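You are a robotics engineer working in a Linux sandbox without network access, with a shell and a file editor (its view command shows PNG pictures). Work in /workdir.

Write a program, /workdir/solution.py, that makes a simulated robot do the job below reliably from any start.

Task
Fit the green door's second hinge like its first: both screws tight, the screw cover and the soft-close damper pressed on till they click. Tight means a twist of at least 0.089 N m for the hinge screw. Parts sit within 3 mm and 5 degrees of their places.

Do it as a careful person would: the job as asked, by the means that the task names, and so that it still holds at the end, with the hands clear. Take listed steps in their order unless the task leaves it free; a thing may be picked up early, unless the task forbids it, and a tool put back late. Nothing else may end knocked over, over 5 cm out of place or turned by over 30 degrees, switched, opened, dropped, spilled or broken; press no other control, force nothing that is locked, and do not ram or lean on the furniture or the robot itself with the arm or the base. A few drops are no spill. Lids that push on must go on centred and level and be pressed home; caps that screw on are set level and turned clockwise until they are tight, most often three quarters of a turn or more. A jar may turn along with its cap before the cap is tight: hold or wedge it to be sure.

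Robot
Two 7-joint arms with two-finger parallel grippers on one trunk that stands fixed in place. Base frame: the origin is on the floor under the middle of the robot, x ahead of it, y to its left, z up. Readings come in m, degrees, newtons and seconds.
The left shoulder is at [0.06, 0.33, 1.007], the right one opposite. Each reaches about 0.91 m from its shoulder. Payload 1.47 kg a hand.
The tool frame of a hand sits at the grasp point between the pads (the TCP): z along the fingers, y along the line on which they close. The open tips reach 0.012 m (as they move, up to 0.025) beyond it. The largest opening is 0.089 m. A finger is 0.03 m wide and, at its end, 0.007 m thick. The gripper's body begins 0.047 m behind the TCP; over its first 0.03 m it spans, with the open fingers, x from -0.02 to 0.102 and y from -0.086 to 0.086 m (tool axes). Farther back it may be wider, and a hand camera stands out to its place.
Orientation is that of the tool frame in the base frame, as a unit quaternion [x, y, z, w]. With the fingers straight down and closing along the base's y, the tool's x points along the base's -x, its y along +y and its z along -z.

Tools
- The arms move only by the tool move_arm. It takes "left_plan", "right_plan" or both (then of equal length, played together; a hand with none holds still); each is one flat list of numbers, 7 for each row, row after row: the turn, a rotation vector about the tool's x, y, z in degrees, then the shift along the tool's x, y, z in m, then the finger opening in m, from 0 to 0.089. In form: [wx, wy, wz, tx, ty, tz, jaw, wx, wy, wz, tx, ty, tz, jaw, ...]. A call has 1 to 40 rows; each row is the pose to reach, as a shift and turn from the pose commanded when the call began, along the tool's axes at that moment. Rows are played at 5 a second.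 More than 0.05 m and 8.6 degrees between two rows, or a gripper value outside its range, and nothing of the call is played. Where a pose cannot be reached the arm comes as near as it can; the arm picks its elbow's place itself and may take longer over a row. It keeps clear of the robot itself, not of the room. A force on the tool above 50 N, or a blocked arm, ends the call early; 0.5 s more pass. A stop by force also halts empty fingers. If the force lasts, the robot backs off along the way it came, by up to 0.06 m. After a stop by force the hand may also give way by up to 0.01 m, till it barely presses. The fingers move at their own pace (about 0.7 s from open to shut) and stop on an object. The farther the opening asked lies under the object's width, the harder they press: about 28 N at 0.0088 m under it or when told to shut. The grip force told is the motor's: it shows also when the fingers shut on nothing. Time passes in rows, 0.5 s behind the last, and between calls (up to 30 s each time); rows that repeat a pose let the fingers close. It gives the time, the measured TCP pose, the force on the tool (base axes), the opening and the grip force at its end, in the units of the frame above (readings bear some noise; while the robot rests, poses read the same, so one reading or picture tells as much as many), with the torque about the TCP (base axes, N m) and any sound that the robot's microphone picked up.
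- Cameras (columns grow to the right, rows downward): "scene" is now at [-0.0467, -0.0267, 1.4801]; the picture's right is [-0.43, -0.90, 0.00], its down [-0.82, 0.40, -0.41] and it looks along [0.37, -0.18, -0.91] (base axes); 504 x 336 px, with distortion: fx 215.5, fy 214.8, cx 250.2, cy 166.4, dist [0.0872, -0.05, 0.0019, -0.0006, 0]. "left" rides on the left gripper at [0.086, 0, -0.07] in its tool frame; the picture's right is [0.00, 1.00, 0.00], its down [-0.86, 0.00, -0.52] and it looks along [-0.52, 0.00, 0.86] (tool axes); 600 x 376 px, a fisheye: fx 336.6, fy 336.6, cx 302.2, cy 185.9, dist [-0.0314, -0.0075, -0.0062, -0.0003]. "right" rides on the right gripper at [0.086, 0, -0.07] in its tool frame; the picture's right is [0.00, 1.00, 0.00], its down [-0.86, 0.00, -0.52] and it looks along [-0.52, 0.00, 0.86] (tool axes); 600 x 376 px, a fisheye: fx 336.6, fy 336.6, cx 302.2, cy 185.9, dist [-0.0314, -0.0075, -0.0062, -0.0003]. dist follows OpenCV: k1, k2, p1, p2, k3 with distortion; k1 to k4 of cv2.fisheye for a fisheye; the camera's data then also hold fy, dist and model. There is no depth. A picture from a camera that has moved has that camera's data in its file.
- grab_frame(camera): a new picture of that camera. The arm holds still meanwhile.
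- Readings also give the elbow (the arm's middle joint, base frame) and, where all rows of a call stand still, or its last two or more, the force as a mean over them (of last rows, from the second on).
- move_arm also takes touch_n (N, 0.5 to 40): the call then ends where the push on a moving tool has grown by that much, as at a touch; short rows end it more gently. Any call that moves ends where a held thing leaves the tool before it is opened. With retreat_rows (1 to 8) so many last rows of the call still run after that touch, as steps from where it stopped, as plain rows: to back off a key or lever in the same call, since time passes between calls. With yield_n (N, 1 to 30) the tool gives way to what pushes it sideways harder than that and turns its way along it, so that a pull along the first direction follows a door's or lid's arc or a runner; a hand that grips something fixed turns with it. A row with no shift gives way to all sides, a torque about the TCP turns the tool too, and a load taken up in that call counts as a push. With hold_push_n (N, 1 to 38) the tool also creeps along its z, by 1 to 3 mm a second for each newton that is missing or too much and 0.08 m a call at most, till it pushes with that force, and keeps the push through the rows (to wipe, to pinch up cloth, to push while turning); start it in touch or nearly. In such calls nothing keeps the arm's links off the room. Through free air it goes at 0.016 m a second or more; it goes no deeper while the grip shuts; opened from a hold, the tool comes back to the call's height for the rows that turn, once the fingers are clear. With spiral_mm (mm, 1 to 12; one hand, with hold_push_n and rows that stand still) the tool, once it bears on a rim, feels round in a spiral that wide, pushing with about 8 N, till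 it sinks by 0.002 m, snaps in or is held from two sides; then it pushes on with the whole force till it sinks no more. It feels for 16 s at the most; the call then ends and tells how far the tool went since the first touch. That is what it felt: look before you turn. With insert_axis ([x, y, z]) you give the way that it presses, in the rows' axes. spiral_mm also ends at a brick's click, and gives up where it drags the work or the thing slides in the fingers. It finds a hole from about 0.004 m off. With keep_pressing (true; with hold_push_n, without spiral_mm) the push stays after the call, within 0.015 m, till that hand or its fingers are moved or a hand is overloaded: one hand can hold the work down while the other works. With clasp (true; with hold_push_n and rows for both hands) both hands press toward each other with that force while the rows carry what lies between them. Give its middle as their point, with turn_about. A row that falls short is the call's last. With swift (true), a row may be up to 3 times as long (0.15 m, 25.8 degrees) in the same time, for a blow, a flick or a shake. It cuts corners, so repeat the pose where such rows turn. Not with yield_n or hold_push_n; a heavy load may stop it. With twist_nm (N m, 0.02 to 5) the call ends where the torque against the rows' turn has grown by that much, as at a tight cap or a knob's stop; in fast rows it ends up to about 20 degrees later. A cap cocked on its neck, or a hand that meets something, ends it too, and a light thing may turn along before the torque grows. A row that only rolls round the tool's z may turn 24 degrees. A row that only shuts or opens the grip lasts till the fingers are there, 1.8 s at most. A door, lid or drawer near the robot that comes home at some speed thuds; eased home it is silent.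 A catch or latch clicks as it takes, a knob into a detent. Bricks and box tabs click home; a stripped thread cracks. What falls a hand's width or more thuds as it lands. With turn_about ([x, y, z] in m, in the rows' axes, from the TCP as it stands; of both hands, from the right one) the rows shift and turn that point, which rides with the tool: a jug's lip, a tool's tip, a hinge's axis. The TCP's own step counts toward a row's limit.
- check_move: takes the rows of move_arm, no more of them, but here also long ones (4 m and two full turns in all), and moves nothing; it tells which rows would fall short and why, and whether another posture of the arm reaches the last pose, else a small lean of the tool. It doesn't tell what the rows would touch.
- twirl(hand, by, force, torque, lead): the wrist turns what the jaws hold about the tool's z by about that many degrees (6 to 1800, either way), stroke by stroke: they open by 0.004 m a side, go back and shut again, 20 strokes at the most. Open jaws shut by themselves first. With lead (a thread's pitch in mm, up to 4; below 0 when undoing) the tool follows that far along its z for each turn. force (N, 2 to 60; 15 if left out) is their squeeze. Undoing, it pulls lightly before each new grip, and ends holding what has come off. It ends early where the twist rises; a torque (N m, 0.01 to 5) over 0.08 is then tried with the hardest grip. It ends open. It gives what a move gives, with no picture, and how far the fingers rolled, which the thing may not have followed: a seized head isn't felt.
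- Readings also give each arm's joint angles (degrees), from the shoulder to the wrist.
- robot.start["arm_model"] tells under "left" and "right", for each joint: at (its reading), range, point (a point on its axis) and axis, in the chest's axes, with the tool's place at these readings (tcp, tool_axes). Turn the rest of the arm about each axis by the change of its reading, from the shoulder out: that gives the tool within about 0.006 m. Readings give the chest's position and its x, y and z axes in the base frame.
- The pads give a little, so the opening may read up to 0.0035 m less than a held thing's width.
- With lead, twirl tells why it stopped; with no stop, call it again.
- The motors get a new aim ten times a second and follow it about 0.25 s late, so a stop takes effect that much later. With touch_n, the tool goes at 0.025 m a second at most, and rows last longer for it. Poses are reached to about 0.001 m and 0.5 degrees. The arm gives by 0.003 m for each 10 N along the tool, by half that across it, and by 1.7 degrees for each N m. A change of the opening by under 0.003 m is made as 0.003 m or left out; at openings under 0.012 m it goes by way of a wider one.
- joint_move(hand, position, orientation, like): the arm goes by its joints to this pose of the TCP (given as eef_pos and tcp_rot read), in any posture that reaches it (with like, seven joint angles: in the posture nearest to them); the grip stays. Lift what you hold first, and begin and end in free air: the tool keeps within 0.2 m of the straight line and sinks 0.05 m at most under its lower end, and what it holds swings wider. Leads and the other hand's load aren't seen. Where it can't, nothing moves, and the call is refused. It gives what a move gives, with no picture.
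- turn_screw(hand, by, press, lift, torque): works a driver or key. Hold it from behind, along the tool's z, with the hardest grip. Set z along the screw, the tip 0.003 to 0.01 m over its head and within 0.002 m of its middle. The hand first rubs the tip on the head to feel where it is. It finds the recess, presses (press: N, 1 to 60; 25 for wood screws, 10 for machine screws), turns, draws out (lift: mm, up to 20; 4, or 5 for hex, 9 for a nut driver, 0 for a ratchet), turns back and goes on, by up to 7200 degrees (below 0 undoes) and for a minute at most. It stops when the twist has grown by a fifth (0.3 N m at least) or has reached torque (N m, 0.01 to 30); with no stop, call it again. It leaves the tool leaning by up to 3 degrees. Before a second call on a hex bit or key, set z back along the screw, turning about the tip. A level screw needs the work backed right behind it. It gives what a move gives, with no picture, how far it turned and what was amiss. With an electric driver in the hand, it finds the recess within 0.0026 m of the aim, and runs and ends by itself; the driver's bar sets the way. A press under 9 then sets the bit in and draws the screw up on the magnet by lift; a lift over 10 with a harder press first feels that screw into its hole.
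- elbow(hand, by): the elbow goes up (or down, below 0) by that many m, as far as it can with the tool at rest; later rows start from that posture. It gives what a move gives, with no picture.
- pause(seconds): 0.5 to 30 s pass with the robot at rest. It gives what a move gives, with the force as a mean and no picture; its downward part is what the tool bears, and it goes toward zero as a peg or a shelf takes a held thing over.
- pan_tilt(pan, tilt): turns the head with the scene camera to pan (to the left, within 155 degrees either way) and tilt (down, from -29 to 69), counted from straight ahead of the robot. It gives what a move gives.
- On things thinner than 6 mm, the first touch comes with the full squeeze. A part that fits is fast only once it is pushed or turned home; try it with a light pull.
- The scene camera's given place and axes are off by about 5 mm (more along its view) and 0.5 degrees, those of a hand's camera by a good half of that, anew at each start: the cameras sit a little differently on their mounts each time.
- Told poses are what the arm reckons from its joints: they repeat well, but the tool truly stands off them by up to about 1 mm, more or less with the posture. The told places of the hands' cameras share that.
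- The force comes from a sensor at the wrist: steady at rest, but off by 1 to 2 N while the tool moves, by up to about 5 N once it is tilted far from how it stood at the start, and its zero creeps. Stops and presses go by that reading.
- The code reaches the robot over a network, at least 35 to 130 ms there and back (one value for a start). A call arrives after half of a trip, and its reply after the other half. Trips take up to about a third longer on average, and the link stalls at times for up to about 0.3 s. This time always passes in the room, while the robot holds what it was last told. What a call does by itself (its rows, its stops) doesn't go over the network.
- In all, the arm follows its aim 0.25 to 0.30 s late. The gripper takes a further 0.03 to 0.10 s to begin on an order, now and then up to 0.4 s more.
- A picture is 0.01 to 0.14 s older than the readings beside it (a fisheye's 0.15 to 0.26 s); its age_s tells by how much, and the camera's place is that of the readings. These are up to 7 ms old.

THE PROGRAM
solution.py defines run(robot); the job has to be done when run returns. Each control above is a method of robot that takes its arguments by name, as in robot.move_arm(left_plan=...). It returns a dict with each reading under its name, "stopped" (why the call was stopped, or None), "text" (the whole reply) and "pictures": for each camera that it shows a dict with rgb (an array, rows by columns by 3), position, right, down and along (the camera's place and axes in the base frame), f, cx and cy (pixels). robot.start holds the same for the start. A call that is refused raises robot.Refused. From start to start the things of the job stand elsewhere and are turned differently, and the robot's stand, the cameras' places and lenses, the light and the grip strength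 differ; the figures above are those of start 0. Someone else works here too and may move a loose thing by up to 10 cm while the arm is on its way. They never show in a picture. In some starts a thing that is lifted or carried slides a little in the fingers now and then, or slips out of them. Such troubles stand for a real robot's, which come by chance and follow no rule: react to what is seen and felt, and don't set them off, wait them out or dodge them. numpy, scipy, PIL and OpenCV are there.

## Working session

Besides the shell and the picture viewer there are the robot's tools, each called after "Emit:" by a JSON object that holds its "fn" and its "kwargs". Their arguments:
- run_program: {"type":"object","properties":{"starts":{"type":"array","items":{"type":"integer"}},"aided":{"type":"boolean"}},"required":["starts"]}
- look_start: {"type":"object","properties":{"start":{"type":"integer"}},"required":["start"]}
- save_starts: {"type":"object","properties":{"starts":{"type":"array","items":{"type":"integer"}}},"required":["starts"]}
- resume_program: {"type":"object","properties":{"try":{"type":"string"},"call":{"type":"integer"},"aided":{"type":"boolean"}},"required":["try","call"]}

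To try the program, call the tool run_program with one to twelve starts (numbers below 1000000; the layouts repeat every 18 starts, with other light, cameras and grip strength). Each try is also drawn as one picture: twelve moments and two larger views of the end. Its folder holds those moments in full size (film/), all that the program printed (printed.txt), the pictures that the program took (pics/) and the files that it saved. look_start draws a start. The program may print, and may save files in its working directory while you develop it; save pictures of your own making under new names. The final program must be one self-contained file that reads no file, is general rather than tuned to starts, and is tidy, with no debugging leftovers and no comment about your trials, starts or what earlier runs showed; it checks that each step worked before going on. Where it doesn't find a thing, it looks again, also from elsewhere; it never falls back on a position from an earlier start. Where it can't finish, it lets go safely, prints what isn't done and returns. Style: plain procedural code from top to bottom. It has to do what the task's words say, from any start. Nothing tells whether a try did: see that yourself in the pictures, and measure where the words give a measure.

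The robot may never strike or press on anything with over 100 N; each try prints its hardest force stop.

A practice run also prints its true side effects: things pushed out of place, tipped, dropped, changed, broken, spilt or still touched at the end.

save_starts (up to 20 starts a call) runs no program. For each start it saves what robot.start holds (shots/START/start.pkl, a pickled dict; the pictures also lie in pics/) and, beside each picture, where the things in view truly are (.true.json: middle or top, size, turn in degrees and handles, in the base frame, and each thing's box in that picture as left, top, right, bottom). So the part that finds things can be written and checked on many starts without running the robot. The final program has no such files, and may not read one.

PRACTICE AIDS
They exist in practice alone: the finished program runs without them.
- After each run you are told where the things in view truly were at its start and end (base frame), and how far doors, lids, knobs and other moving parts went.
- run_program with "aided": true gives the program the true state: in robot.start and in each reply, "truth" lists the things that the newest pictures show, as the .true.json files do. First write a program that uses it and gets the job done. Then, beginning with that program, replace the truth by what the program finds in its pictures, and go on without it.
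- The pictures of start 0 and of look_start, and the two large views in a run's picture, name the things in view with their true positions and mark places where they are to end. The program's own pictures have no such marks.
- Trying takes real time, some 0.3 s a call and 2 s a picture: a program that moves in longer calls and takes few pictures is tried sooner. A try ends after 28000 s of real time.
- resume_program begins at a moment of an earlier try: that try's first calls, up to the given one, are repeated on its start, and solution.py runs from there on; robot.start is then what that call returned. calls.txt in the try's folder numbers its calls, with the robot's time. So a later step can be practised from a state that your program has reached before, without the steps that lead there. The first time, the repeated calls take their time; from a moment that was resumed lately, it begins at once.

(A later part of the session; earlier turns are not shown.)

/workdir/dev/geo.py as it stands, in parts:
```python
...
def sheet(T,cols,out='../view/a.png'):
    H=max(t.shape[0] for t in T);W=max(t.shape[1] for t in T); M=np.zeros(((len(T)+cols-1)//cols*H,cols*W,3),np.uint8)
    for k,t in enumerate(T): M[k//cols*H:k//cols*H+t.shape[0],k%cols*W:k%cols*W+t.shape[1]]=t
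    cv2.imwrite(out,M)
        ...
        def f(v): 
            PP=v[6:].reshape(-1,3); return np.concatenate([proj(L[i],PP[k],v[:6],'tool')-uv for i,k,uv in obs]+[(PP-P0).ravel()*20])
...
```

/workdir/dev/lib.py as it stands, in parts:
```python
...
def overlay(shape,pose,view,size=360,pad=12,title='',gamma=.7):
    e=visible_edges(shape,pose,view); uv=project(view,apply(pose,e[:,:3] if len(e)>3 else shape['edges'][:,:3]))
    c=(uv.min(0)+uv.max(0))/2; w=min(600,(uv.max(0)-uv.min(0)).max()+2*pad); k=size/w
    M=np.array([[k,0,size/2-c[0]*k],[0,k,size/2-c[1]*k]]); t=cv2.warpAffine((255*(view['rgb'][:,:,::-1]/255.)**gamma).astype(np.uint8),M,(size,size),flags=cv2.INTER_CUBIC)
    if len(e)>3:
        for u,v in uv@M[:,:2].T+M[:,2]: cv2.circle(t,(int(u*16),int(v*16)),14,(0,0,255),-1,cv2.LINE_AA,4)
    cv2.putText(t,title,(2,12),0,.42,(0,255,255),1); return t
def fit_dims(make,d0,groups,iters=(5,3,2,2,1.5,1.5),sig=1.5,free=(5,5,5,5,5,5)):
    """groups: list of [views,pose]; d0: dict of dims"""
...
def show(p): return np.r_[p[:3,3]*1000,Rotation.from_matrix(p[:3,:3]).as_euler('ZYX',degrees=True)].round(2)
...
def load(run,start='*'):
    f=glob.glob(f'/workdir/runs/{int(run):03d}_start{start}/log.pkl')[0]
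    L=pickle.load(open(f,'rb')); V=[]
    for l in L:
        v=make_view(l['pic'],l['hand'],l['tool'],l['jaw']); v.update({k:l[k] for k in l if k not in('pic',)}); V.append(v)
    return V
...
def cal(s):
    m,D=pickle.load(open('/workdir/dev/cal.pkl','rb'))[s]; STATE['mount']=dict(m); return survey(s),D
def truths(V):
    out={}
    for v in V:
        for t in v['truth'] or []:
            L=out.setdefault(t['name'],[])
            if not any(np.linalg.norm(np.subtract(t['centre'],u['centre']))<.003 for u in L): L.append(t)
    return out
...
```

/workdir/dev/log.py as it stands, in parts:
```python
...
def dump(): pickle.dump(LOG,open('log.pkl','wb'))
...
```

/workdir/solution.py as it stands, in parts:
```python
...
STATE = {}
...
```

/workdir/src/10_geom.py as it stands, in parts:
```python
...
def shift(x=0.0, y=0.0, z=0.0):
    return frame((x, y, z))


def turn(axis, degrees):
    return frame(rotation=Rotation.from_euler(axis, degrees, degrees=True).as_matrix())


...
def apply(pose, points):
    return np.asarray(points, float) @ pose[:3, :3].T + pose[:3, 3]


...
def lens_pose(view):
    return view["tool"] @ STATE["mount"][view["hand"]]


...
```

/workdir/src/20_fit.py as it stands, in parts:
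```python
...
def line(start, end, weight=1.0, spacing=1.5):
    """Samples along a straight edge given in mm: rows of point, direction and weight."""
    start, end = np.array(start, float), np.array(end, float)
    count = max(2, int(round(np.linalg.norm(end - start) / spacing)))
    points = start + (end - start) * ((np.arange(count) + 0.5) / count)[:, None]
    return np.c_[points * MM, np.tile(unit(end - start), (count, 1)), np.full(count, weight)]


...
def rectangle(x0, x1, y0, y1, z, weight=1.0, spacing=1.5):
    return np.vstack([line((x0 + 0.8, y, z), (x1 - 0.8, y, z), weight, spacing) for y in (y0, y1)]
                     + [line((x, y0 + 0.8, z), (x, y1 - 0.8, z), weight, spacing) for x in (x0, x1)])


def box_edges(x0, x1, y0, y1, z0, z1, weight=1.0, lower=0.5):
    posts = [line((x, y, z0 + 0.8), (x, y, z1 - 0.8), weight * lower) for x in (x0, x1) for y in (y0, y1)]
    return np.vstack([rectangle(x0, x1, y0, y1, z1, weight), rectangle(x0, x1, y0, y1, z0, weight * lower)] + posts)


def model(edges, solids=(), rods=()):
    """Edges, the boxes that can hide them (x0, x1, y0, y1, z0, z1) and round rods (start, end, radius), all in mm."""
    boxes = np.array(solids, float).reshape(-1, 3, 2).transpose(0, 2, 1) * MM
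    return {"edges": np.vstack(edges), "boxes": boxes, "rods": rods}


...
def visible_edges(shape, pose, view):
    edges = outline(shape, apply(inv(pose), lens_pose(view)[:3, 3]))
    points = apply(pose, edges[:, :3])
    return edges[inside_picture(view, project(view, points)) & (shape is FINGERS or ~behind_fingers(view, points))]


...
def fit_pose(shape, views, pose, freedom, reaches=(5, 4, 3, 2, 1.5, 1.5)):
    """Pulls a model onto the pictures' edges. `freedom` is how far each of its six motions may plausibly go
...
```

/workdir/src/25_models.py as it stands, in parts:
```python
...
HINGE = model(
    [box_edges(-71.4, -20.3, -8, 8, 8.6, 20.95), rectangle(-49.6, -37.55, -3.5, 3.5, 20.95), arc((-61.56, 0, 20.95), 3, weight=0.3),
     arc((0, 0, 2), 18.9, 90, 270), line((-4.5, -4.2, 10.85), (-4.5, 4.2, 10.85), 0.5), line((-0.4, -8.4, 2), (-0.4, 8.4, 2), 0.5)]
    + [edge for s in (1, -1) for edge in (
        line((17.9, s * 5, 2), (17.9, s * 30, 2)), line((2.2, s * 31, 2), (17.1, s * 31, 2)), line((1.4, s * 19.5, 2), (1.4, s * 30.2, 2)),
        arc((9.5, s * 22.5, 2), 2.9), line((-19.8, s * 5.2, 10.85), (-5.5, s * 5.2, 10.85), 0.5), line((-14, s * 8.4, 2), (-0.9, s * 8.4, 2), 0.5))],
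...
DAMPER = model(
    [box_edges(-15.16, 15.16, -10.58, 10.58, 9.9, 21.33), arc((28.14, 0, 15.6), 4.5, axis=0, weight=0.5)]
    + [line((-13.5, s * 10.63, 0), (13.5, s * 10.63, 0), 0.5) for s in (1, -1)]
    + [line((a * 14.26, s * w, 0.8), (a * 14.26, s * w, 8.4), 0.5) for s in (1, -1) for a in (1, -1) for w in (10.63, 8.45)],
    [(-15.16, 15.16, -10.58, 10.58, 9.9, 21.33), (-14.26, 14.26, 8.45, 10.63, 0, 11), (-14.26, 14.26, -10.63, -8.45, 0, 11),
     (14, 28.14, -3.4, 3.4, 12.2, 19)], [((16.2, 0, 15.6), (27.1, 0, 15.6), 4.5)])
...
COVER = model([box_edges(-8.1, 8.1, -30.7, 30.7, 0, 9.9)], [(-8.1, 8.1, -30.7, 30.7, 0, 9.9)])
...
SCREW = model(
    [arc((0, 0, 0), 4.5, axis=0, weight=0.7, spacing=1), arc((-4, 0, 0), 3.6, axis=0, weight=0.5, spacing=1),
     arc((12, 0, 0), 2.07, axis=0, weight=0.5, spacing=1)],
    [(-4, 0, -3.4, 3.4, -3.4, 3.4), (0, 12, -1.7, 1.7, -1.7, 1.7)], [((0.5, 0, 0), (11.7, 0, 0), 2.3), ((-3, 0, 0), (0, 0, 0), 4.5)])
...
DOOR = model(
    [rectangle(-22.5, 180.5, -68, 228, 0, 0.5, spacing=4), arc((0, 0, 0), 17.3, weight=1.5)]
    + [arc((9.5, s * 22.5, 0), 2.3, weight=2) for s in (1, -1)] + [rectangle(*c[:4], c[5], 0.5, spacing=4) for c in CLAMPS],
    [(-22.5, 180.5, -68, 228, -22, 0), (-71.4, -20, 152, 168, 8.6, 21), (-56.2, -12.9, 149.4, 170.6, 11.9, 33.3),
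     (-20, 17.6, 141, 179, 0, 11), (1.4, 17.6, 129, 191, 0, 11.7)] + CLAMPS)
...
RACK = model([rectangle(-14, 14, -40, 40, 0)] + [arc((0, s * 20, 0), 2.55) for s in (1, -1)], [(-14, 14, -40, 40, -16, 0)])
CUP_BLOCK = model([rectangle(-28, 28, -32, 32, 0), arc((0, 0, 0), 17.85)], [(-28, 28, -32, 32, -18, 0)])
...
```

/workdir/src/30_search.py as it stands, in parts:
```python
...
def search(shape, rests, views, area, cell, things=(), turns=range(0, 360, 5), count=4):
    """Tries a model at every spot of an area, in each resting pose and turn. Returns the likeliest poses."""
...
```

View /workdir/view/a.png

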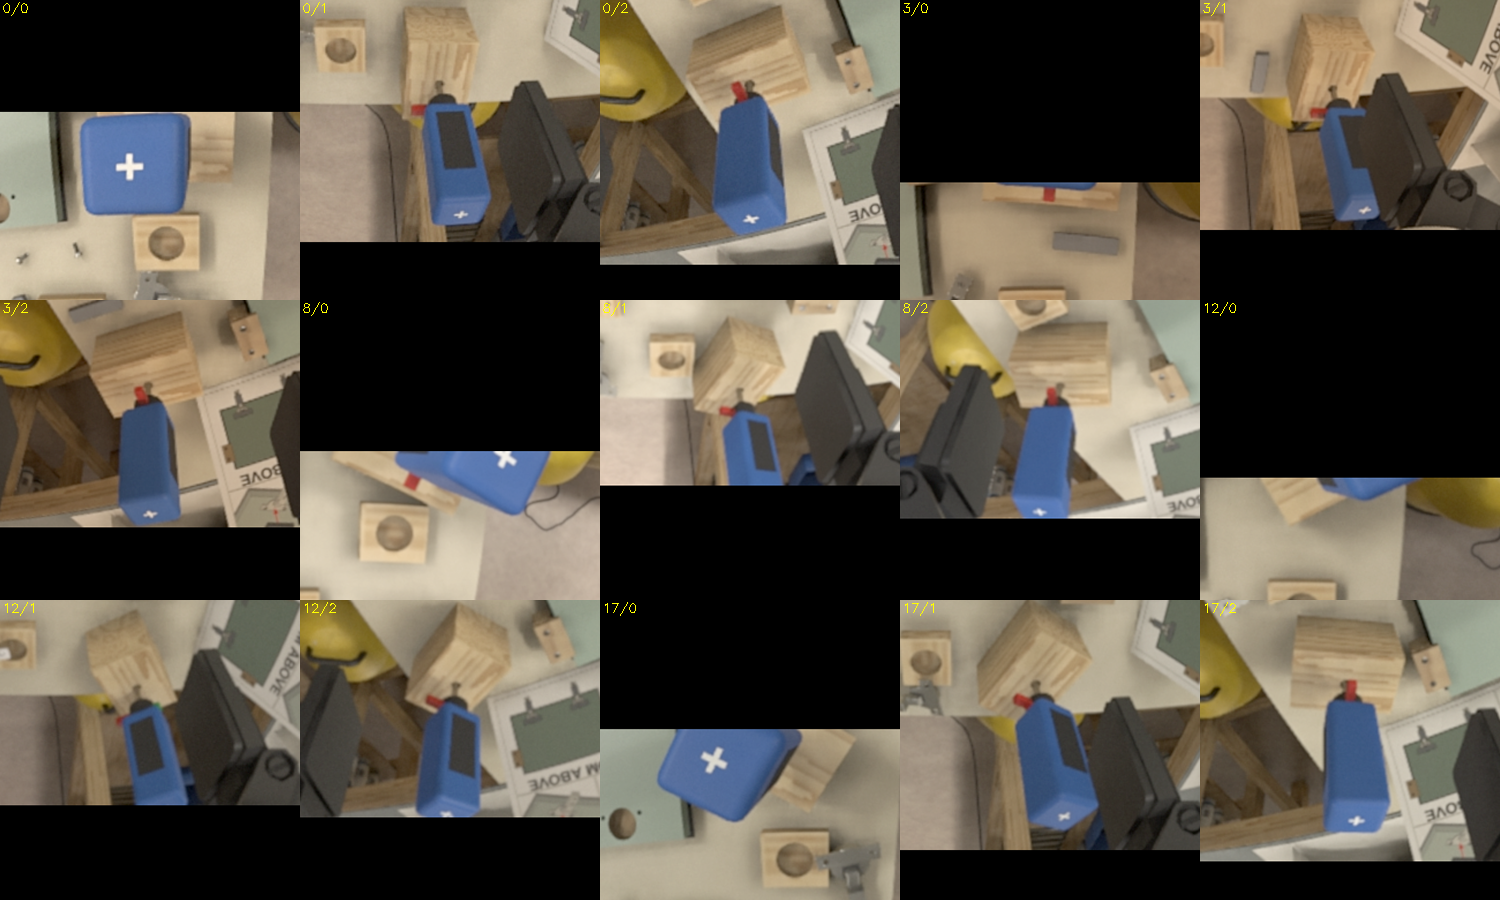

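```bash
cd /workdir/dev; cat > g3.py <<'E'
from lib import *
import time
T=[]
def hinge_rest(z,tilt): return shift(z=z+.0115*np.cos(np.radians(tilt))+.0175*np.sin(np.radians(tilt)))@turn('y',-tilt)
for s in range(18):
    V,D=cal(s); t=truths(V); z=D[2,3]-.022; t0=time.time(); things=[(DOOR,D)]
    area=(D[0,3]-.22,D[0,3]+.08,D[1,3]-.28,D[1,3]+.38)
    print(s,end=' ')
    for name,shape,rests,turns,free,tn,off in(('R',RACK,[shift(z=z+.016)],range(0,180,5),(3,3,1,.1,.1,4),None,0),('B',CUP_BLOCK,[shift(z=z+.018)],range(0,180,5),(3,3,1,.1,.1,4),None,0),
        ('H',HINGE,[hinge_rest(z,a) for a in(19,10,1)],range(0,360,4),(3,3,3,6,6,4),'loose cup hinge',(-.0267,0,.0045)),('D',DAMPER,[shift(z=z)],range(0,360,5),(3,3,.5,.5,.5,4),'soft-close damper',(.0068,0,.011)),('C',COVER,[shift(z=z)],range(0,180,4),(3,3,.5,.5,.5,4),'hinge screw cover',(0,0,.005))):
        c=search(shape,rests,V,area,.0015,things=things if name!='H' else [],turns=turns,count=3)
        F=[fit_pose(shape,V,p,free,(4,3,2,1.5))+(sc,) for p,sc in c]; F.sort(key=lambda f:-f[1]); P=F[0][0]
        e=(apply(P,off)-t[tn][0]['centre'])*1000 if tn else show(inv(D)@P)[:4]
        print('|',name,'%.2f/%.2f %.2f/%.2f'%(F[0][2],F[0][1],F[1][2],F[1][1]),e.round(1),end=' ')
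        things.append((shape,P))
        if name=='H':
            v=max(V,key=lambda v:len(visible_edges(shape,P,v))/np.linalg.norm(lens_pose(v)[:3,3]-P[:3,3])**.5); T.append(overlay(shape,P,v,250,title=str(s)))
    print('%.1fs'%(time.time()-t0))
sheet(T,6)
E
python3 g3.py
```

```text
0 | R 0.75/0.69 0.52/0.41 [-124.6  -65.    -6.1   -0.1] | B 0.81/0.79 0.48/0.37 [ -49.7 -175.1   -4.     0.1] | H 0.68/0.67 0.47/0.23 [ 0.6 -0.2 -1.8] | D 0.65/0.63 0.55/0.51 [-0.   0.7 -0.4] | C 0.68/0.70 0.50/0.25 [ 0.   0.8 -0.8] 5.6s
1 | R 0.69/0.64 0.47/0.40 [-124.6  -64.9   -6.2   -0.1] | B 0.68/0.68 0.42/0.36 [ -49.7 -175.1   -4.2    0. ] | H 0.56/0.56 0.49/0.23 [ 0.1 -1.2 -1.8] | D 0.61/0.58 0.51/0.46 [-0.6  0.4 -1.2] | C 0.71/0.64 0.48/0.33 [ 0.1  0.2 -0.9] 5.4s
2 | R 0.74/0.65 0.45/0.23 [-124.2  -64.9   -6.     0. ] | B 0.78/0.72 0.45/0.36 [ -49.6 -174.9   -3.7   -0.1] | H 0.66/0.61 0.44/0.24 [ 0.4 -0.2 -0.5] | D 0.60/0.64 0.51/0.22 [0.4 0.2 0.2] | C 0.70/0.68 0.46/0.18 [ 0.4 -0.5  0.3] 5.5s
3 | R 0.74/0.68 0.48/0.44 [-124.2  -65.    -6.3    0.1] | B 0.75/0.66 0.42/0.32 [ -49.4 -174.6   -3.9    0. ] | H 0.63/0.56 0.46/0.22 [-0.4 -0.2 -0.2] | D 0.59/0.56 0.51/0.48 [ 0.6 -0.3  0.3] | C 0.62/0.59 0.48/0.30 [-0.8  0.9  0.8] 5.6s
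4 | R 0.70/0.67 0.46/0.40 [-124.5  -65.2   -6.5    0. ] | B 0.79/0.79 0.45/0.37 [ -49.5 -175.3   -4.1    0.1] | H 0.58/0.60 0.48/0.23 [ 0.5  0.5 -1.5] | D 0.58/0.60 0.52/0.21 [-0.6  0.8 -0.1] | C 0.67/0.71 0.53/0.31 [-0.1  0.2 -0.6] 5.5s
5 | R 0.72/0.63 0.49/0.29 [-124.4  -65.    -6.4    0. ] | B 0.78/0.74 0.48/0.36 [ -49.6 -174.9   -4.1   -0. ] | H 0.60/0.55 0.46/0.22 [ 1.1 -0.1 -0.8] | D 0.60/0.59 0.52/0.46 [-0.6 -0.4  0.9] | C 0.64/0.55 0.46/0.32 [-0.7  0.1  0.1] 5.4s
6 | R 0.72/0.67 0.48/0.40 [-124.5  -65.    -6.4    0. ] | B 0.75/0.74 0.45/0.34 [ -49.7 -175.    -4.    -0. ] | H 0.69/0.63 0.45/0.23 [ 0.6  0.7 -1.7] | D 0.63/0.63 0.53/0.50 [-0.3  0.7 -1. ] | C 0.67/0.70 0.44/0.19 [ 0.5  0.1 -0.8] 5.4s
7 | R 0.73/0.69 0.47/0.41 [-124.4  -64.9   -5.9    0.1] | B 0.76/0.74 0.43/0.35 [ -49.5 -174.7   -3.7    0. ] | H 0.68/0.66 0.47/0.23 [ 0.2  0.1 -0.9] | D 0.61/0.62 0.50/0.49 [-0.3  0.1 -0.2] | C 0.70/0.72 0.48/0.26 [-0.6  0.3 -0.1] 5.4s
8 | R 0.66/0.61 0.41/0.41 [-124.4  -64.8   -6.    -0.1] | B 0.76/0.78 0.49/0.41 [ -49.4 -174.4   -3.8    0.1] | H 0.49/0.51 0.50/0.23 [ 0.4  1.2 -1.1] | D 0.61/0.59 0.50/0.48 [ 0.3 -0.2 -0.3] | C 0.58/0.59 0.47/0.27 [-0.3 -0.3  0.3] 5.4s
9 | R 0.71/0.64 0.45/0.38 [-124.4  -64.9   -6.2   -0. ] | B 0.80/0.76 0.50/0.41 [ -49.4 -174.8   -4.5   -0. ] | H 0.62/0.60 0.48/0.23 [ 0.2  0.6 -0.6] | D 0.58/0.57 0.49/0.46 [0.6 1.2 0.4] | C 0.58/0.66 0.41/0.28 [-0.2 -0.   0.7] 5.5s
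10 | R 0.70/0.66 0.46/0.38 [-124.5  -64.8   -6.2    0. ] | B 0.72/0.70 0.46/0.36 [ -49.6 -174.9   -4.     0.1] | H 0.56/0.54 0.50/0.23 [-1.3 -0.1 -2.2] | D 0.61/0.62 0.56/0.53 [ 1.   0.2 -0.1] | C 0.75/0.73 0.52/0.29 [ 0.6 -0.5 -0.2] 5.3s
11 | R 0.68/0.60 0.51/0.31 [-124.6  -65.    -6.1   -0.1] | B 0.77/0.74 0.47/0.36 [ -49.6 -175.    -3.8    0.1] | H 0.69/0.67 0.46/0.30 [ 0.6 -0.6 -0.5] | D 0.59/0.65 0.56/0.54 [ 0.5  1.  -0.1] | C 0.75/0.79 0.47/0.21 [ 0.2  0.2 -0.1] 5.6s
12 | R 0.69/0.59 0.48/0.37 [-124.7  -64.8   -6.2    0.1] | B 0.58/0.52 0.39/0.22 [ -49.8 -174.9   -4.    -0. ] | H 0.55/0.53 0.48/0.23 [ 1.3 -0.9 -1.7] | D 0.59/0.51 0.51/0.43 [ 0.2 -0.5 -0.1] | C 0.65/0.60 0.46/0.28 [ 1.5 -0.1 -0.4] 5.6s
13 | R 0.71/0.62 0.44/0.38 [-124.2  -64.9   -6.5   -0. ] | B 0.70/0.60 0.42/0.25 [ -49.2 -174.9   -4.6    0. ] | H 0.53/0.43 0.44/0.23 [-0.7  1.2 -2.7] | D 0.62/0.58 0.51/0.47 [ 0.1 -0.5  1.7] | C 0.67/0.63 0.47/0.28 [1.3 0.8 1. ] 5.5s
14 | R 0.72/0.64 0.46/0.37 [-124.3  -65.    -6.2    0.1] | B 0.77/0.75 0.44/0.35 [ -49.3 -175.    -4.     0.1] | H 0.69/0.66 0.48/0.24 [ 0.7 -0.1 -1.1] | D 0.61/0.66 0.50/0.53 [1.4 0.3 0.1] | C 0.71/0.68 0.51/0.34 [-0.2 -0.1  0.1] 5.6s
15 | R 0.71/0.68 0.48/0.42 [-124.6  -64.9   -6.2   -0.1] | B 0.73/0.77 0.43/0.38 [ -49.7 -175.    -4.3    0.1] | H 0.60/0.59 0.52/0.23 [-0.3 -0.7 -1.1] | D 0.60/0.61 0.51/0.51 [-0.6 -0.3 -0.2] | C 0.69/0.71 0.45/0.34 [ 0.4 -0.2 -0.4] 5.5s
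16 | R 0.72/0.65 0.45/0.40 [-124.4  -64.9   -6.5    0. ] | B 0.75/0.73 0.44/0.35 [ -49.6 -175.    -4.1    0. ] | H 0.56/0.46 0.47/0.23 [ 1.6  0.4 -4.1] | D 0.61/0.57 0.54/0.48 [ 0.3  0.3 -0.5] | C 0.64/0.68 0.46/0.26 [ 0.2 -0.8 -0.9] 5.5s
17 | R 0.70/0.64 0.49/0.39 [-124.2  -64.9   -6.3    0. ] | B 0.79/0.75 0.43/0.35 [ -49.3 -174.8   -4.     0.2] | H 0.56/0.59 0.47/0.22 [-0.5  0.6 -0.3] | D 0.63/0.57 0.54/0.48 [0.2 0.  0.3] | C 0.62/0.55 0.44/0.29 [-0.2  0.   0.4] 5.6s
```

View /workdir/view/a.png

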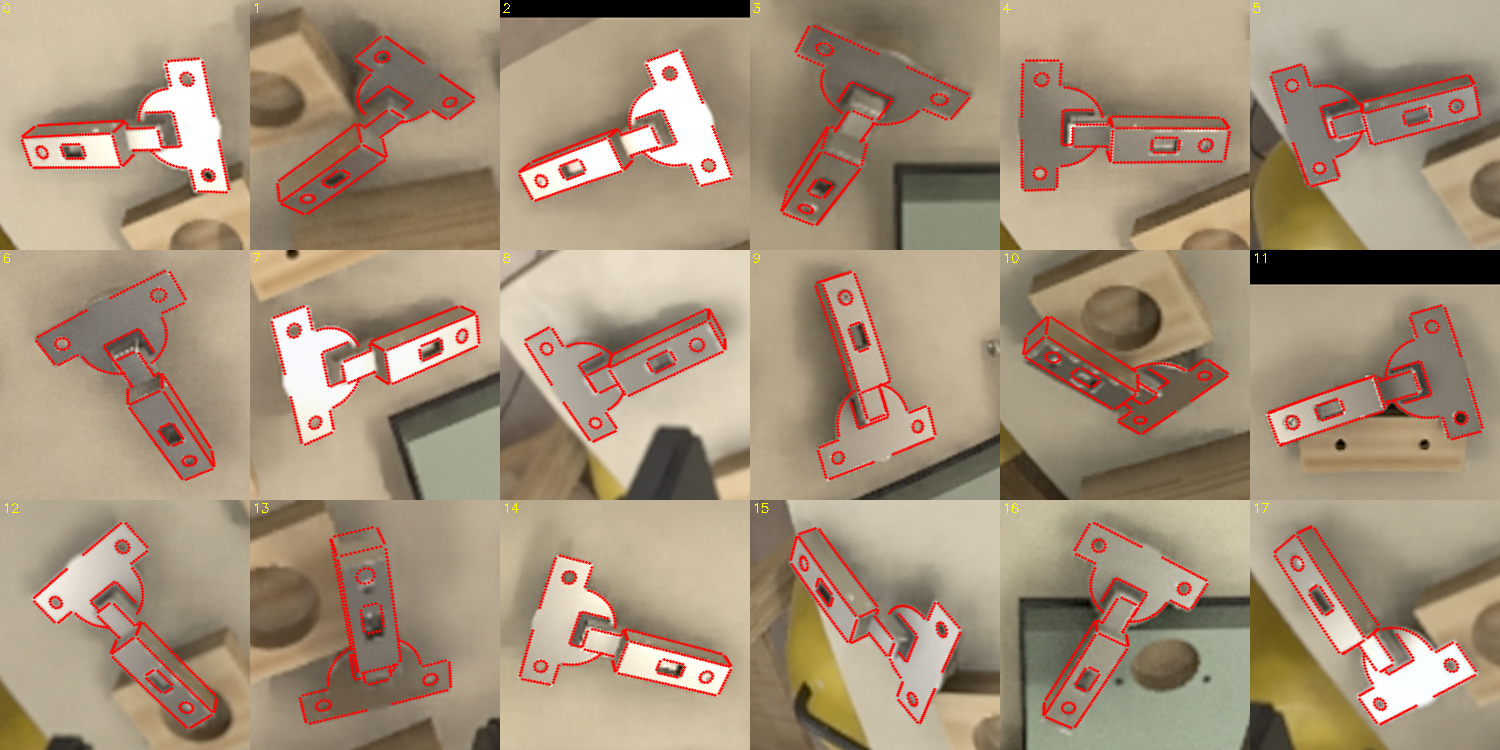

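```bash
cd /workdir/dev; cat > f2.py <<'E'
from lib import *
def driver(w=21,t=18,top=220,p=6,q=1.2,zb=112,pw=13,pz0=135,pz1=195,pc=21,bl=25,bw=4,bz=106,nr=13,nz=86,sr=3):
    E=[line((s*t,-15,top),(s*t,15,top),.3) for s in(1,-1)]+[line((-15,s*t,top),(15,s*t,top),.3) for s in(1,-1)]
    for a in(1,-1):
        for b in(1,-1):
            E+=[line((a*q,b*(q+.6),top),(a*q,b*(p-.3),top),1,.7),line((b*(q+.6),a*q,top),(b*(p-.3),a*q,top),1,.7)]
        E+=[line((-pw,a*pc,z),(pw,a*pc,z)) for z in(pz0,pz1)]+[line((x,a*pc,pz0),(x,a*pc,pz1)) for x in(pw,-pw)]
    E+=[rectangle(-bl,-15,-bw,bw,bz)]
    return model(E,[(-20.5,20.5,-20.5,20.5,zb,219.5)],[((a*(w-3),b*(w-3),zb+5),(a*(w-3),b*(w-3),215),3) for a in(1,-1) for b in(1,-1)])
def block(x=35,y=52.5,z=64,z0=-6): return model([box_edges(-x,x,-y,y,z0,z)],[(-x,x,-y,y,z0,z),(-21,21,-21,21,109,220),(-13,13,-13,13,86,110)])
import inspect
G=[];G2=[]
for s in (0,3,4,9,10,14,15,17):
    V,D=cal(s); t=truths(V)['electric cross screwdriver'][0]
    for h in HANDS: STATE['mount'][h+str(s)]=STATE['mount'][h]
    keep=globals().setdefault('keep',{}); keep.update({h+str(s):STATE['mount'][h] for h in HANDS})
    for v in V: v['hand']+=str(s)
    P=shift(t['centre'][0]+.0005,t['centre'][1],.746)@turn('z',t['yaw']+90); G.append([V,P]); G2.append([V,P.copy()])
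STATE['mount']=keep
sh=fit_dims(driver,{k:v.default for k,v in inspect.signature(driver).parameters.items()},G,free=(1,1,1,.5,.5,1),iters=(8,6,5,4,3,2,2,1.5),sig=5)
sb=fit_dims(block,{k:v.default for k,v in inspect.signature(block).parameters.items()},G2,free=(1,1,.01,.01,.01,1),iters=(5,4,3,2,2,1.5),sig=2)
for g,h in zip(G,G2): print(show(g[1]),show(h[1]))
sheet([overlay(sh,g[1],g[0][i],370) for g in G[:3] for i in(0,1,2)]+[overlay(sb,g[1],g[0][2],370) for g in G2[:3]],4)
E
python3 f2.py
```

```text
{'w': 20.33, 't': 18.37, 'top': 220.61, 'p': 6.0, 'q': 1.48, 'zb': 112.01, 'pw': 13.03, 'pz0': 126.1, 'pz1': 190.17, 'pc': 20.94, 'bl': 23.82, 'bw': 4.03, 'bz': 107.62, 'nr': 13.0, 'nz': 86.0, 'sr': 3.0} med 0.29414006362271594
{'x': 34.99, 'y': 52.47, 'z': 63.99, 'z0': -5.98} med 0.2929340952609057
[ 470.67 -235.26  744.93   -1.24   -0.53    0.02] [ 469.81 -234.97  745.98   -0.89   -0.     -0.  ]
[ 512.55 -252.84  745.42   -6.21   -0.31    0.04] [ 512.4  -253.11  746.02   -5.28    0.     -0.01]
[ 486.49 -223.66  745.69  -13.39   -0.44   -0.06] [ 486.22 -223.9   745.99  -13.55    0.      0.  ]
[ 494.42 -274.24  746.22   -0.47   -0.59    0.23] [ 494.01 -275.5   746.     -1.14   -0.     -0.  ]
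[ 505.93 -260.11  745.5    -3.24   -0.38    0.11] [ 505.82 -260.72  746.01   -2.64   -0.      0.01]
[ 486.36 -245.95  746.09  -15.69   -0.05    0.29] [ 487.14 -247.54  746.01  -15.59    0.01    0.  ]
[ 558.28 -280.99  744.29    0.38   -0.28   -0.04] [ 557.45 -279.77  745.99    2.08   -0.01    0.  ]
[ 480.29 -219.98  745.98  -30.     -0.77   -0.06] [ 479.26 -219.02  746.    -30.79    0.     -0.  ]
```

View /workdir/view/a.png

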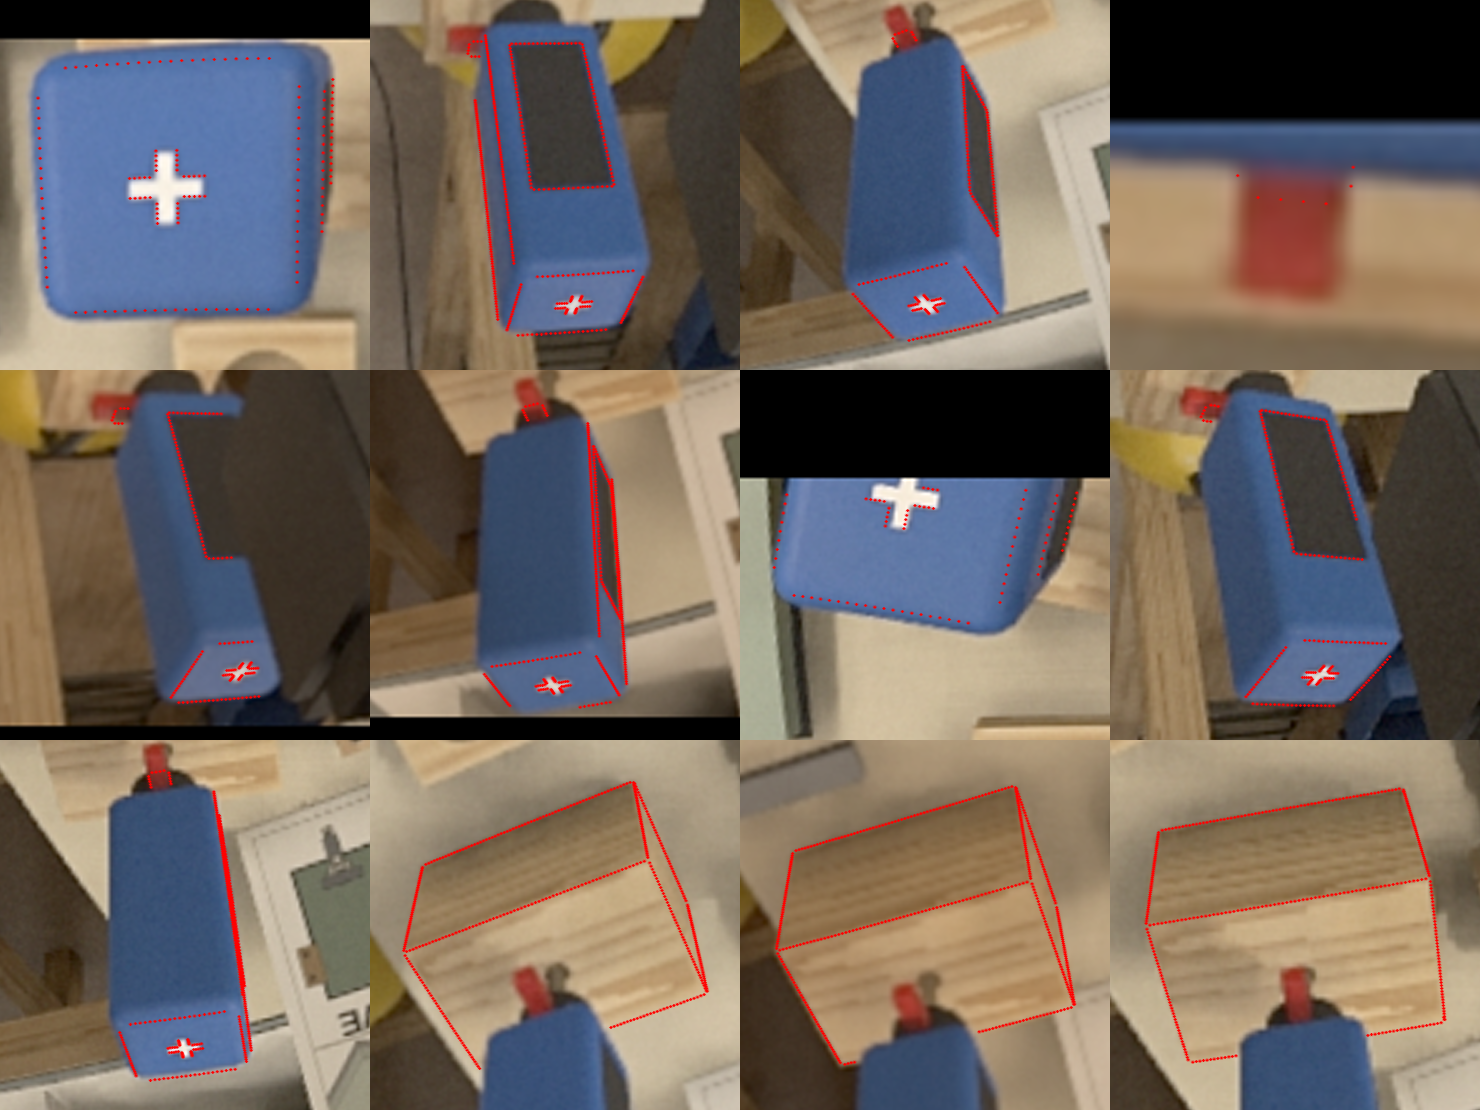

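```bash
cd /workdir; cat >> src/25_models.py <<'E'

# Driver: origin at the bit's tip, z up the shaft, the way bar along x. Its block: origin in the middle of the top face.
DRIVER = model(
    [edge for a in (1, -1) for edge in (
        line((a * 18.4, -15, 220.3), (a * 18.4, 15, 220.3), 0.2), line((-15, a * 18.4, 220.3), (15, a * 18.4, 220.3), 0.2),
        *(line((-12, a * 20.95, z), (12, a * 20.95, z)) for z in (126, 190)),
        *(line((x, a * 20.95, 127), (x, a * 20.95, 189), 0.7) for x in (13, -13)),
        *(line((a * 1.5, b * 2.1, 220.3), (a * 1.5, b * 5.7, 220.3), 1, 0.7) for b in (1, -1)),
        *(line((b * 2.1, a * 1.5, 220.3), (b * 5.7, a * 1.5, 220.3), 1, 0.7) for b in (1, -1)))],
    [(-20.7, 20.7, -20.7, 20.7, 109, 220), (-13, 13, -13, 13, 86, 109), (-32, 32, -4, 4, 98, 107), (-3, 3, -3, 3, 0, 86)])
TOOL_BLOCK = model([box_edges(-35, 35, -52.5, 52.5, -70, 0, spacing=3)], [(-35, 35, -52.5, 52.5, -70, 0)])
E
python3 - <<'E'
s=open('/workdir/src/20_fit.py').read()
s=s.replace('''def box_edges(x0, x1, y0, y1, z0, z1, weight=1.0, lower=0.5):
    posts = [line((x, y, z0 + 0.8), (x, y, z1 - 0.8), weight * lower) for x in (x0, x1) for y in (y0, y1)]
    return np.vstack([rectangle(x0, x1, y0, y1, z1, weight), rectangle(x0, x1, y0, y1, z0, weight * lower)] + posts)''','''def box_edges(x0, x1, y0, y1, z0, z1, spacing=1.5):
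    posts = [line((x, y, z0 + 0.8), (x, y, z1 - 0.8), 0.5, spacing) for x in (x0, x1) for y in (y0, y1)]
    return np.vstack([rectangle(x0, x1, y0, y1, z1, 1.0, spacing), rectangle(x0, x1, y0, y1, z0, 0.5, spacing)] + posts)''')
open('/workdir/src/20_fit.py','w').write(s)
E
cd dev; python3 - <<'E'
import pickle,numpy as np
np.set_printoptions(precision=3,suppress=True,linewidth=200)
st=pickle.load(open('/workdir/shots/0/start.pkl','rb'))
for h in('left','right'):
    m=st['arm_model'][h]; P=np.array(m['point']); print(h,m['range']); print(P,m['tcp']); print(np.linalg.norm(P[3]-P[1]),np.linalg.norm(P[5]-P[3]),np.linalg.norm(np.array(m['tcp'])-P[5]),np.linalg.norm(P[6]-P[5]))
for s in range(18):
    st=pickle.load(open(f'/workdir/shots/{s}/start.pkl','rb')); print(s,st['chest position'],st['left_eef_pos'],st['right_eef_pos'],st['left_gripper_width'])
E
cat > g4.py <<'E'
from lib import *
import time
T=[]; W={}
def hinge_rest(z,tilt): return shift(z=z+.0115*np.cos(np.radians(tilt))+.0175*abs(np.sin(np.radians(tilt))))@turn('y',-tilt)
for s in range(18):
    V,D=cal(s); t=truths(V); z=D[2,3]-.022; t0=time.time(); things={'door':(DOOR,D)}
    area=(D[0,3]-.22,D[0,3]+.08,D[1,3]-.28,D[1,3]+.38)
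    print(s,[((np.array(t[n][0]['centre'])-D[:3,3])*1000).round() for n in('hinge leaflet','label feeder')],end=' ')
    c=search(TOOL_BLOCK,[shift(z=z+.07)],V,(.25,.7,-.45,.45),.002,turns=range(-90,90,3),count=3)
    F=[fit_pose(TOOL_BLOCK,V,p,(3,3,1,.1,.1,4),(4,3,2,1.5))+(sc,) for p,sc in c]; F.sort(key=lambda f:-f[1]); P=F[0][0]; things['block']=(TOOL_BLOCK,P)
    print('%.2f/%.2f %.2f/%.2f'%(F[0][2],F[0][1],F[1][2],F[1][1]),((P[:3,3]-t['tool block'][0]['centre'])*1000).round(1),end=' ')
    P,sh=fit_pose(DRIVER,V,P@shift(z=-.064),(1,1,1,1,1,5)); things['driver']=(DRIVER,P); print('%.2f'%sh,end=' ')
    for name,shape,rests,turns,free in(('rack',RACK,[shift(z=z+.016)],range(0,180,5),(3,3,1,.1,.1,4)),('cup',CUP_BLOCK,[shift(z=z+.018)],range(0,180,5),(3,3,1,.1,.1,4)),
        ('hinge',HINGE,[hinge_rest(z,a) for a in(19,9,-1,-12)],range(0,360,4),(3,3,3,6,6,4)),('damper',DAMPER,[shift(z=z)],range(0,360,5),(3,3,.5,.5,.5,4)),('cover',COVER,[shift(z=z)],range(0,180,4),(3,3,.5,.5,.5,4))):
        c=search(shape,rests,V,area,.0015,things=list(things.values()) if name!='hinge' else [],turns=turns,count=3)
        F=[fit_pose(shape,V,p,free,(4,3,2,1.5))+(sc,) for p,sc in c]; F.sort(key=lambda f:-f[1]); P=F[0][0]; things[name]=(shape,P)
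        if name=='hinge': print('%.2f'%F[0][1],show(P)[3:].round(),end=' ')
    W[s]={k:v[1] for k,v in things.items()}
    c=search(SCREW,[shift(z=z+.0041)@turn('y',12.5)],V,area,.001,things=list(things.values()),turns=range(0,360,15),count=6)
    print(' '.join('%.2f%s'%(sc,'*' if min(np.linalg.norm(p[:3,3]-u['centre']) for u in t['hinge screw'])<.008 else '') for p,sc in c))
pickle.dump(W,open('world.pkl','wb'))
E
python3 g4.py
```

```text
left [[-175.0, 175.0], [-116.0, 118.0], [-175.0, 175.0], [-3.0, 181.0], [-175.0, 175.0], [-95.0, 178.0], [-175.0, 175.0]]
[[0.06  0.33  0.   ]
 [0.06  0.33  0.   ]
 [0.087 0.324 0.292]
 [0.131 0.295 0.287]
 [0.425 0.104 0.279]
 [0.425 0.104 0.279]
 [0.489 0.063 0.182]] [0.4885, 0.0628, 0.0321]
0.29769390319588346 0.3511447564751608 0.25813763770515913 0.12323497880066357
right [[-175.0, 175.0], [-116.0, 118.0], [-175.0, 175.0], [-3.0, 181.0], [-175.0, 175.0], [-95.0, 178.0], [-175.0, 175.0]]
[[ 0.06  -0.33   0.   ]
 [ 0.06  -0.33   0.   ]
 [ 0.008 -0.174  0.243]
 [ 0.057 -0.185  0.26 ]
 [ 0.386 -0.304  0.29 ]
 [ 0.386 -0.304  0.29 ]
 [ 0.454 -0.337  0.193]] [0.454, -0.3372, 0.0431]
0.29768946907809823 0.3511008544563798 0.25825975296201303 0.12327554502008906
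0 [-0.0, -0.0001, 1.007] [0.4885, 0.0627, 1.0388] [0.4539, -0.3372, 1.0501] 0.0887
1 [-0.0002, 0.0, 1.0068] [0.4542, 0.0898, 1.0074] [0.4671, -0.4169, 1.0925] 0.0887
2 [0.0, -0.0, 1.0073] [0.3733, 0.1196, 1.0897] [0.408, -0.218, 1.0654] 0.0887
3 [0.0001, 0.0, 1.0071] [0.4509, 0.1043, 1.0211] [0.432, -0.343, 1.0328] 0.0888
4 [0.0, 0.0, 1.0069] [0.3828, 0.0825, 1.0843] [0.4239, -0.2783, 1.094] 0.0888
5 [-0.0001, 0.0, 1.0069] [0.3476, 0.1801, 1.1066] [0.4296, -0.1729, 1.0602] 0.0887
6 [0.0001, 0.0, 1.0068] [0.3742, 0.1138, 1.0754] [0.495, -0.2821, 0.999] 0.0889
7 [0.0001, -0.0, 1.0071] [0.4391, 0.1471, 1.0621] [0.3932, -0.2428, 1.0764] 0.0888
8 [0.0002, 0.0, 1.0071] [0.3857, 0.0684, 1.0997] [0.4512, -0.4551, 1.0256] 0.0889
9 [0.0001, -0.0001, 1.0072] [0.4472, 0.1196, 1.0047] [0.4098, -0.2146, 1.0854] 0.0889
10 [-0.0, 0.0, 1.007] [0.4279, 0.1764, 1.0228] [0.3703, -0.1276, 1.0907] 0.0888
11 [-0.0001, -0.0, 1.007] [0.3882, 0.0512, 1.0775] [0.379, -0.2651, 1.0689] 0.0888
12 [-0.0, 0.0001, 1.0069] [0.4596, 0.0541, 1.0186] [0.3682, -0.2809, 1.0762] 0.0887
13 [0.0, 0.0, 1.007] [0.3818, 0.0884, 1.079] [0.4023, -0.2294, 1.0761] 0.0888
14 [-0.0001, -0.0002, 1.0069] [0.3653, 0.1419, 1.0966] [0.4072, -0.22, 1.0252] 0.0888
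15 [-0.0, -0.0001, 1.0069] [0.4366, 0.1516, 1.0236] [0.3846, -0.2573, 1.0627] 0.0887
16 [-0.0001, -0.0, 1.0071] [0.4378, 0.1477, 1.0354] [0.4513, -0.3203, 1.0064] 0.0887
17 [-0.0002, -0.0001, 1.0071] [0.4875, 0.2617, 0.9996] [0.4138, -0.2074, 1.0628] 0.0888
0 [array([294.,  40., 112.]), array([ 58., 390.,   9.])] 0.47/0.51 0.45/0.30 [ 0.2 -0.1 34.4] 0.76 0.67 [ 75. -19.   0.] 0.66* 0.66* 0.54 0.53 0.51 0.51
1 [array([294.,  40., 112.]), array([ 58., 390.,   9.])] 0.49/0.53 0.45/0.23 [-0.   0.  34.1] 0.82 0.56 [109.   6.   7.] 0.67* 0.49* 0.49 0.49 0.49 0.47
2 [array([294.,  41., 111.]), array([ 59., 391.,   8.])] 0.49/0.59 0.49/0.20 [-0.5 -0.8 36. ] 0.81 0.61 [ 88. -18.   0.] 0.66* 0.54* 0.53 0.52 0.51 0.51
3 [array([293.,  37., 111.]), array([ 60., 390.,   8.])] 0.54/0.53 0.45/0.33 [-0.8  0.2 35.6] 0.76 0.56 [153. -19.  -0.] 0.69* 0.59* 0.52 0.51 0.50 0.49
4 [array([294.,  40., 111.]), array([ 59., 390.,   8.])] 0.47/0.54 0.45/0.29 [ 0.4 -0.  34.6] 0.78 0.60 [-125.  -19.    1.] 0.75* 0.71* 0.52 0.51 0.51 0.51
5 [array([292.,  35., 111.]), array([ 59., 390.,   8.])] 0.54/0.57 0.53/0.20 [ 0.5 -0.1 35.7] 0.74 0.55 [-109.  -19.    0.] 0.66* 0.53* 0.52 0.51 0.50 0.50
6 [array([290.,  89., 112.]), array([ 59., 390.,   9.])] 0.51/0.57 0.51/0.21 [-0.3 -0.1 34.7] 0.79 0.63 [-156.  -19.   -0.] 0.63* 0.61* 0.54 0.50 0.50 0.49
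7 [array([296.,  43., 111.]), array([ 60., 390.,   8.])] 0.56/0.63 0.59/0.18 [-1.  -0.5 35.6] 0.76 0.66 [-100.  -19.    1.] 0.53 0.53* 0.52 0.51 0.51 0.51
8 [array([295.,  41., 111.]), array([ 60., 391.,   8.])] 0.54/0.51 0.47/0.20 [-0.8 -0.1 35.3] 0.74 0.51 [-98. -19.   0.] 0.62* 0.58* 0.49 0.49 0.48 0.47
9 [array([294.,  40., 111.]), array([ 59., 390.,   8.])] 0.50/0.48 0.52/0.25 [ 0.   0.5 34.9] 0.76 0.60 [ -2. -19.   0.] 0.60* 0.52 0.51* 0.47 0.45 0.44
10 [array([294.,  40., 111.]), array([ 59., 390.,   8.])] 0.58/0.61 0.46/0.28 [-0.3 -0.7 35.2] 0.80 0.61 [21.  7.  3.] 0.72* 0.70* 0.53 0.53 0.52 0.52
11 [array([290.,  50., 111.]), array([ 59., 390.,   8.])] 0.46/0.51 0.46/0.27 [ 0.4 -0.2 35.3] 0.72 0.67 [109.  -5. -10.] 0.61* 0.59* 0.53 0.51 0.51 0.50
12 [array([291.,  10., 111.]), array([ 59., 390.,   8.])] 0.48/0.52 0.47/0.27 [ 0.9 -0.4 35.1] 0.81 0.53 [-170.   -2.    1.] 0.66* 0.58* 0.54 0.52 0.51 0.50
13 [array([292.,  27., 110.]), array([ 59., 390.,   7.])] 0.50/0.53 0.47/0.21 [ 1.   0.8 36.3] 0.79 0.56 [-9.  9. -1.] 0.69* 0.56* 0.53 0.52 0.51 0.49
14 [array([294.,  40., 111.]), array([ 59., 390.,   8.])] 0.51/0.58 0.58/0.19 [ 0.  -0.4 35.3] 0.82 0.66 [-114.  -19.    0.] 0.64* 0.64* 0.53 0.52 0.52 0.52*
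15 [array([294.,  40., 111.]), array([ 59., 390.,   8.])] 0.52/0.62 0.42/0.34 [-0.1 -0.1 34.3] 0.89 0.59 [ 51. -19.   1.] 0.71* 0.70* 0.51 0.49 0.48 0.47
16 [array([293.,  46., 112.]), array([ 59., 391.,   9.])] 0.51/0.58 0.60/0.22 [ 0.4 -1.1 34.6] 0.78 0.61 [151.  13.  -7.] 0.63* 0.54 0.53* 0.49 0.49 0.48
17 [array([295.,  40., 111.]), array([ 60., 390.,   8.])] 0.52/0.54 0.44/0.25 [ 0.2  0.  35.1] 0.72 0.59 [ 10. -18.   6.] 0.65* 0.63* 0.54 0.53 0.52 0.51
```

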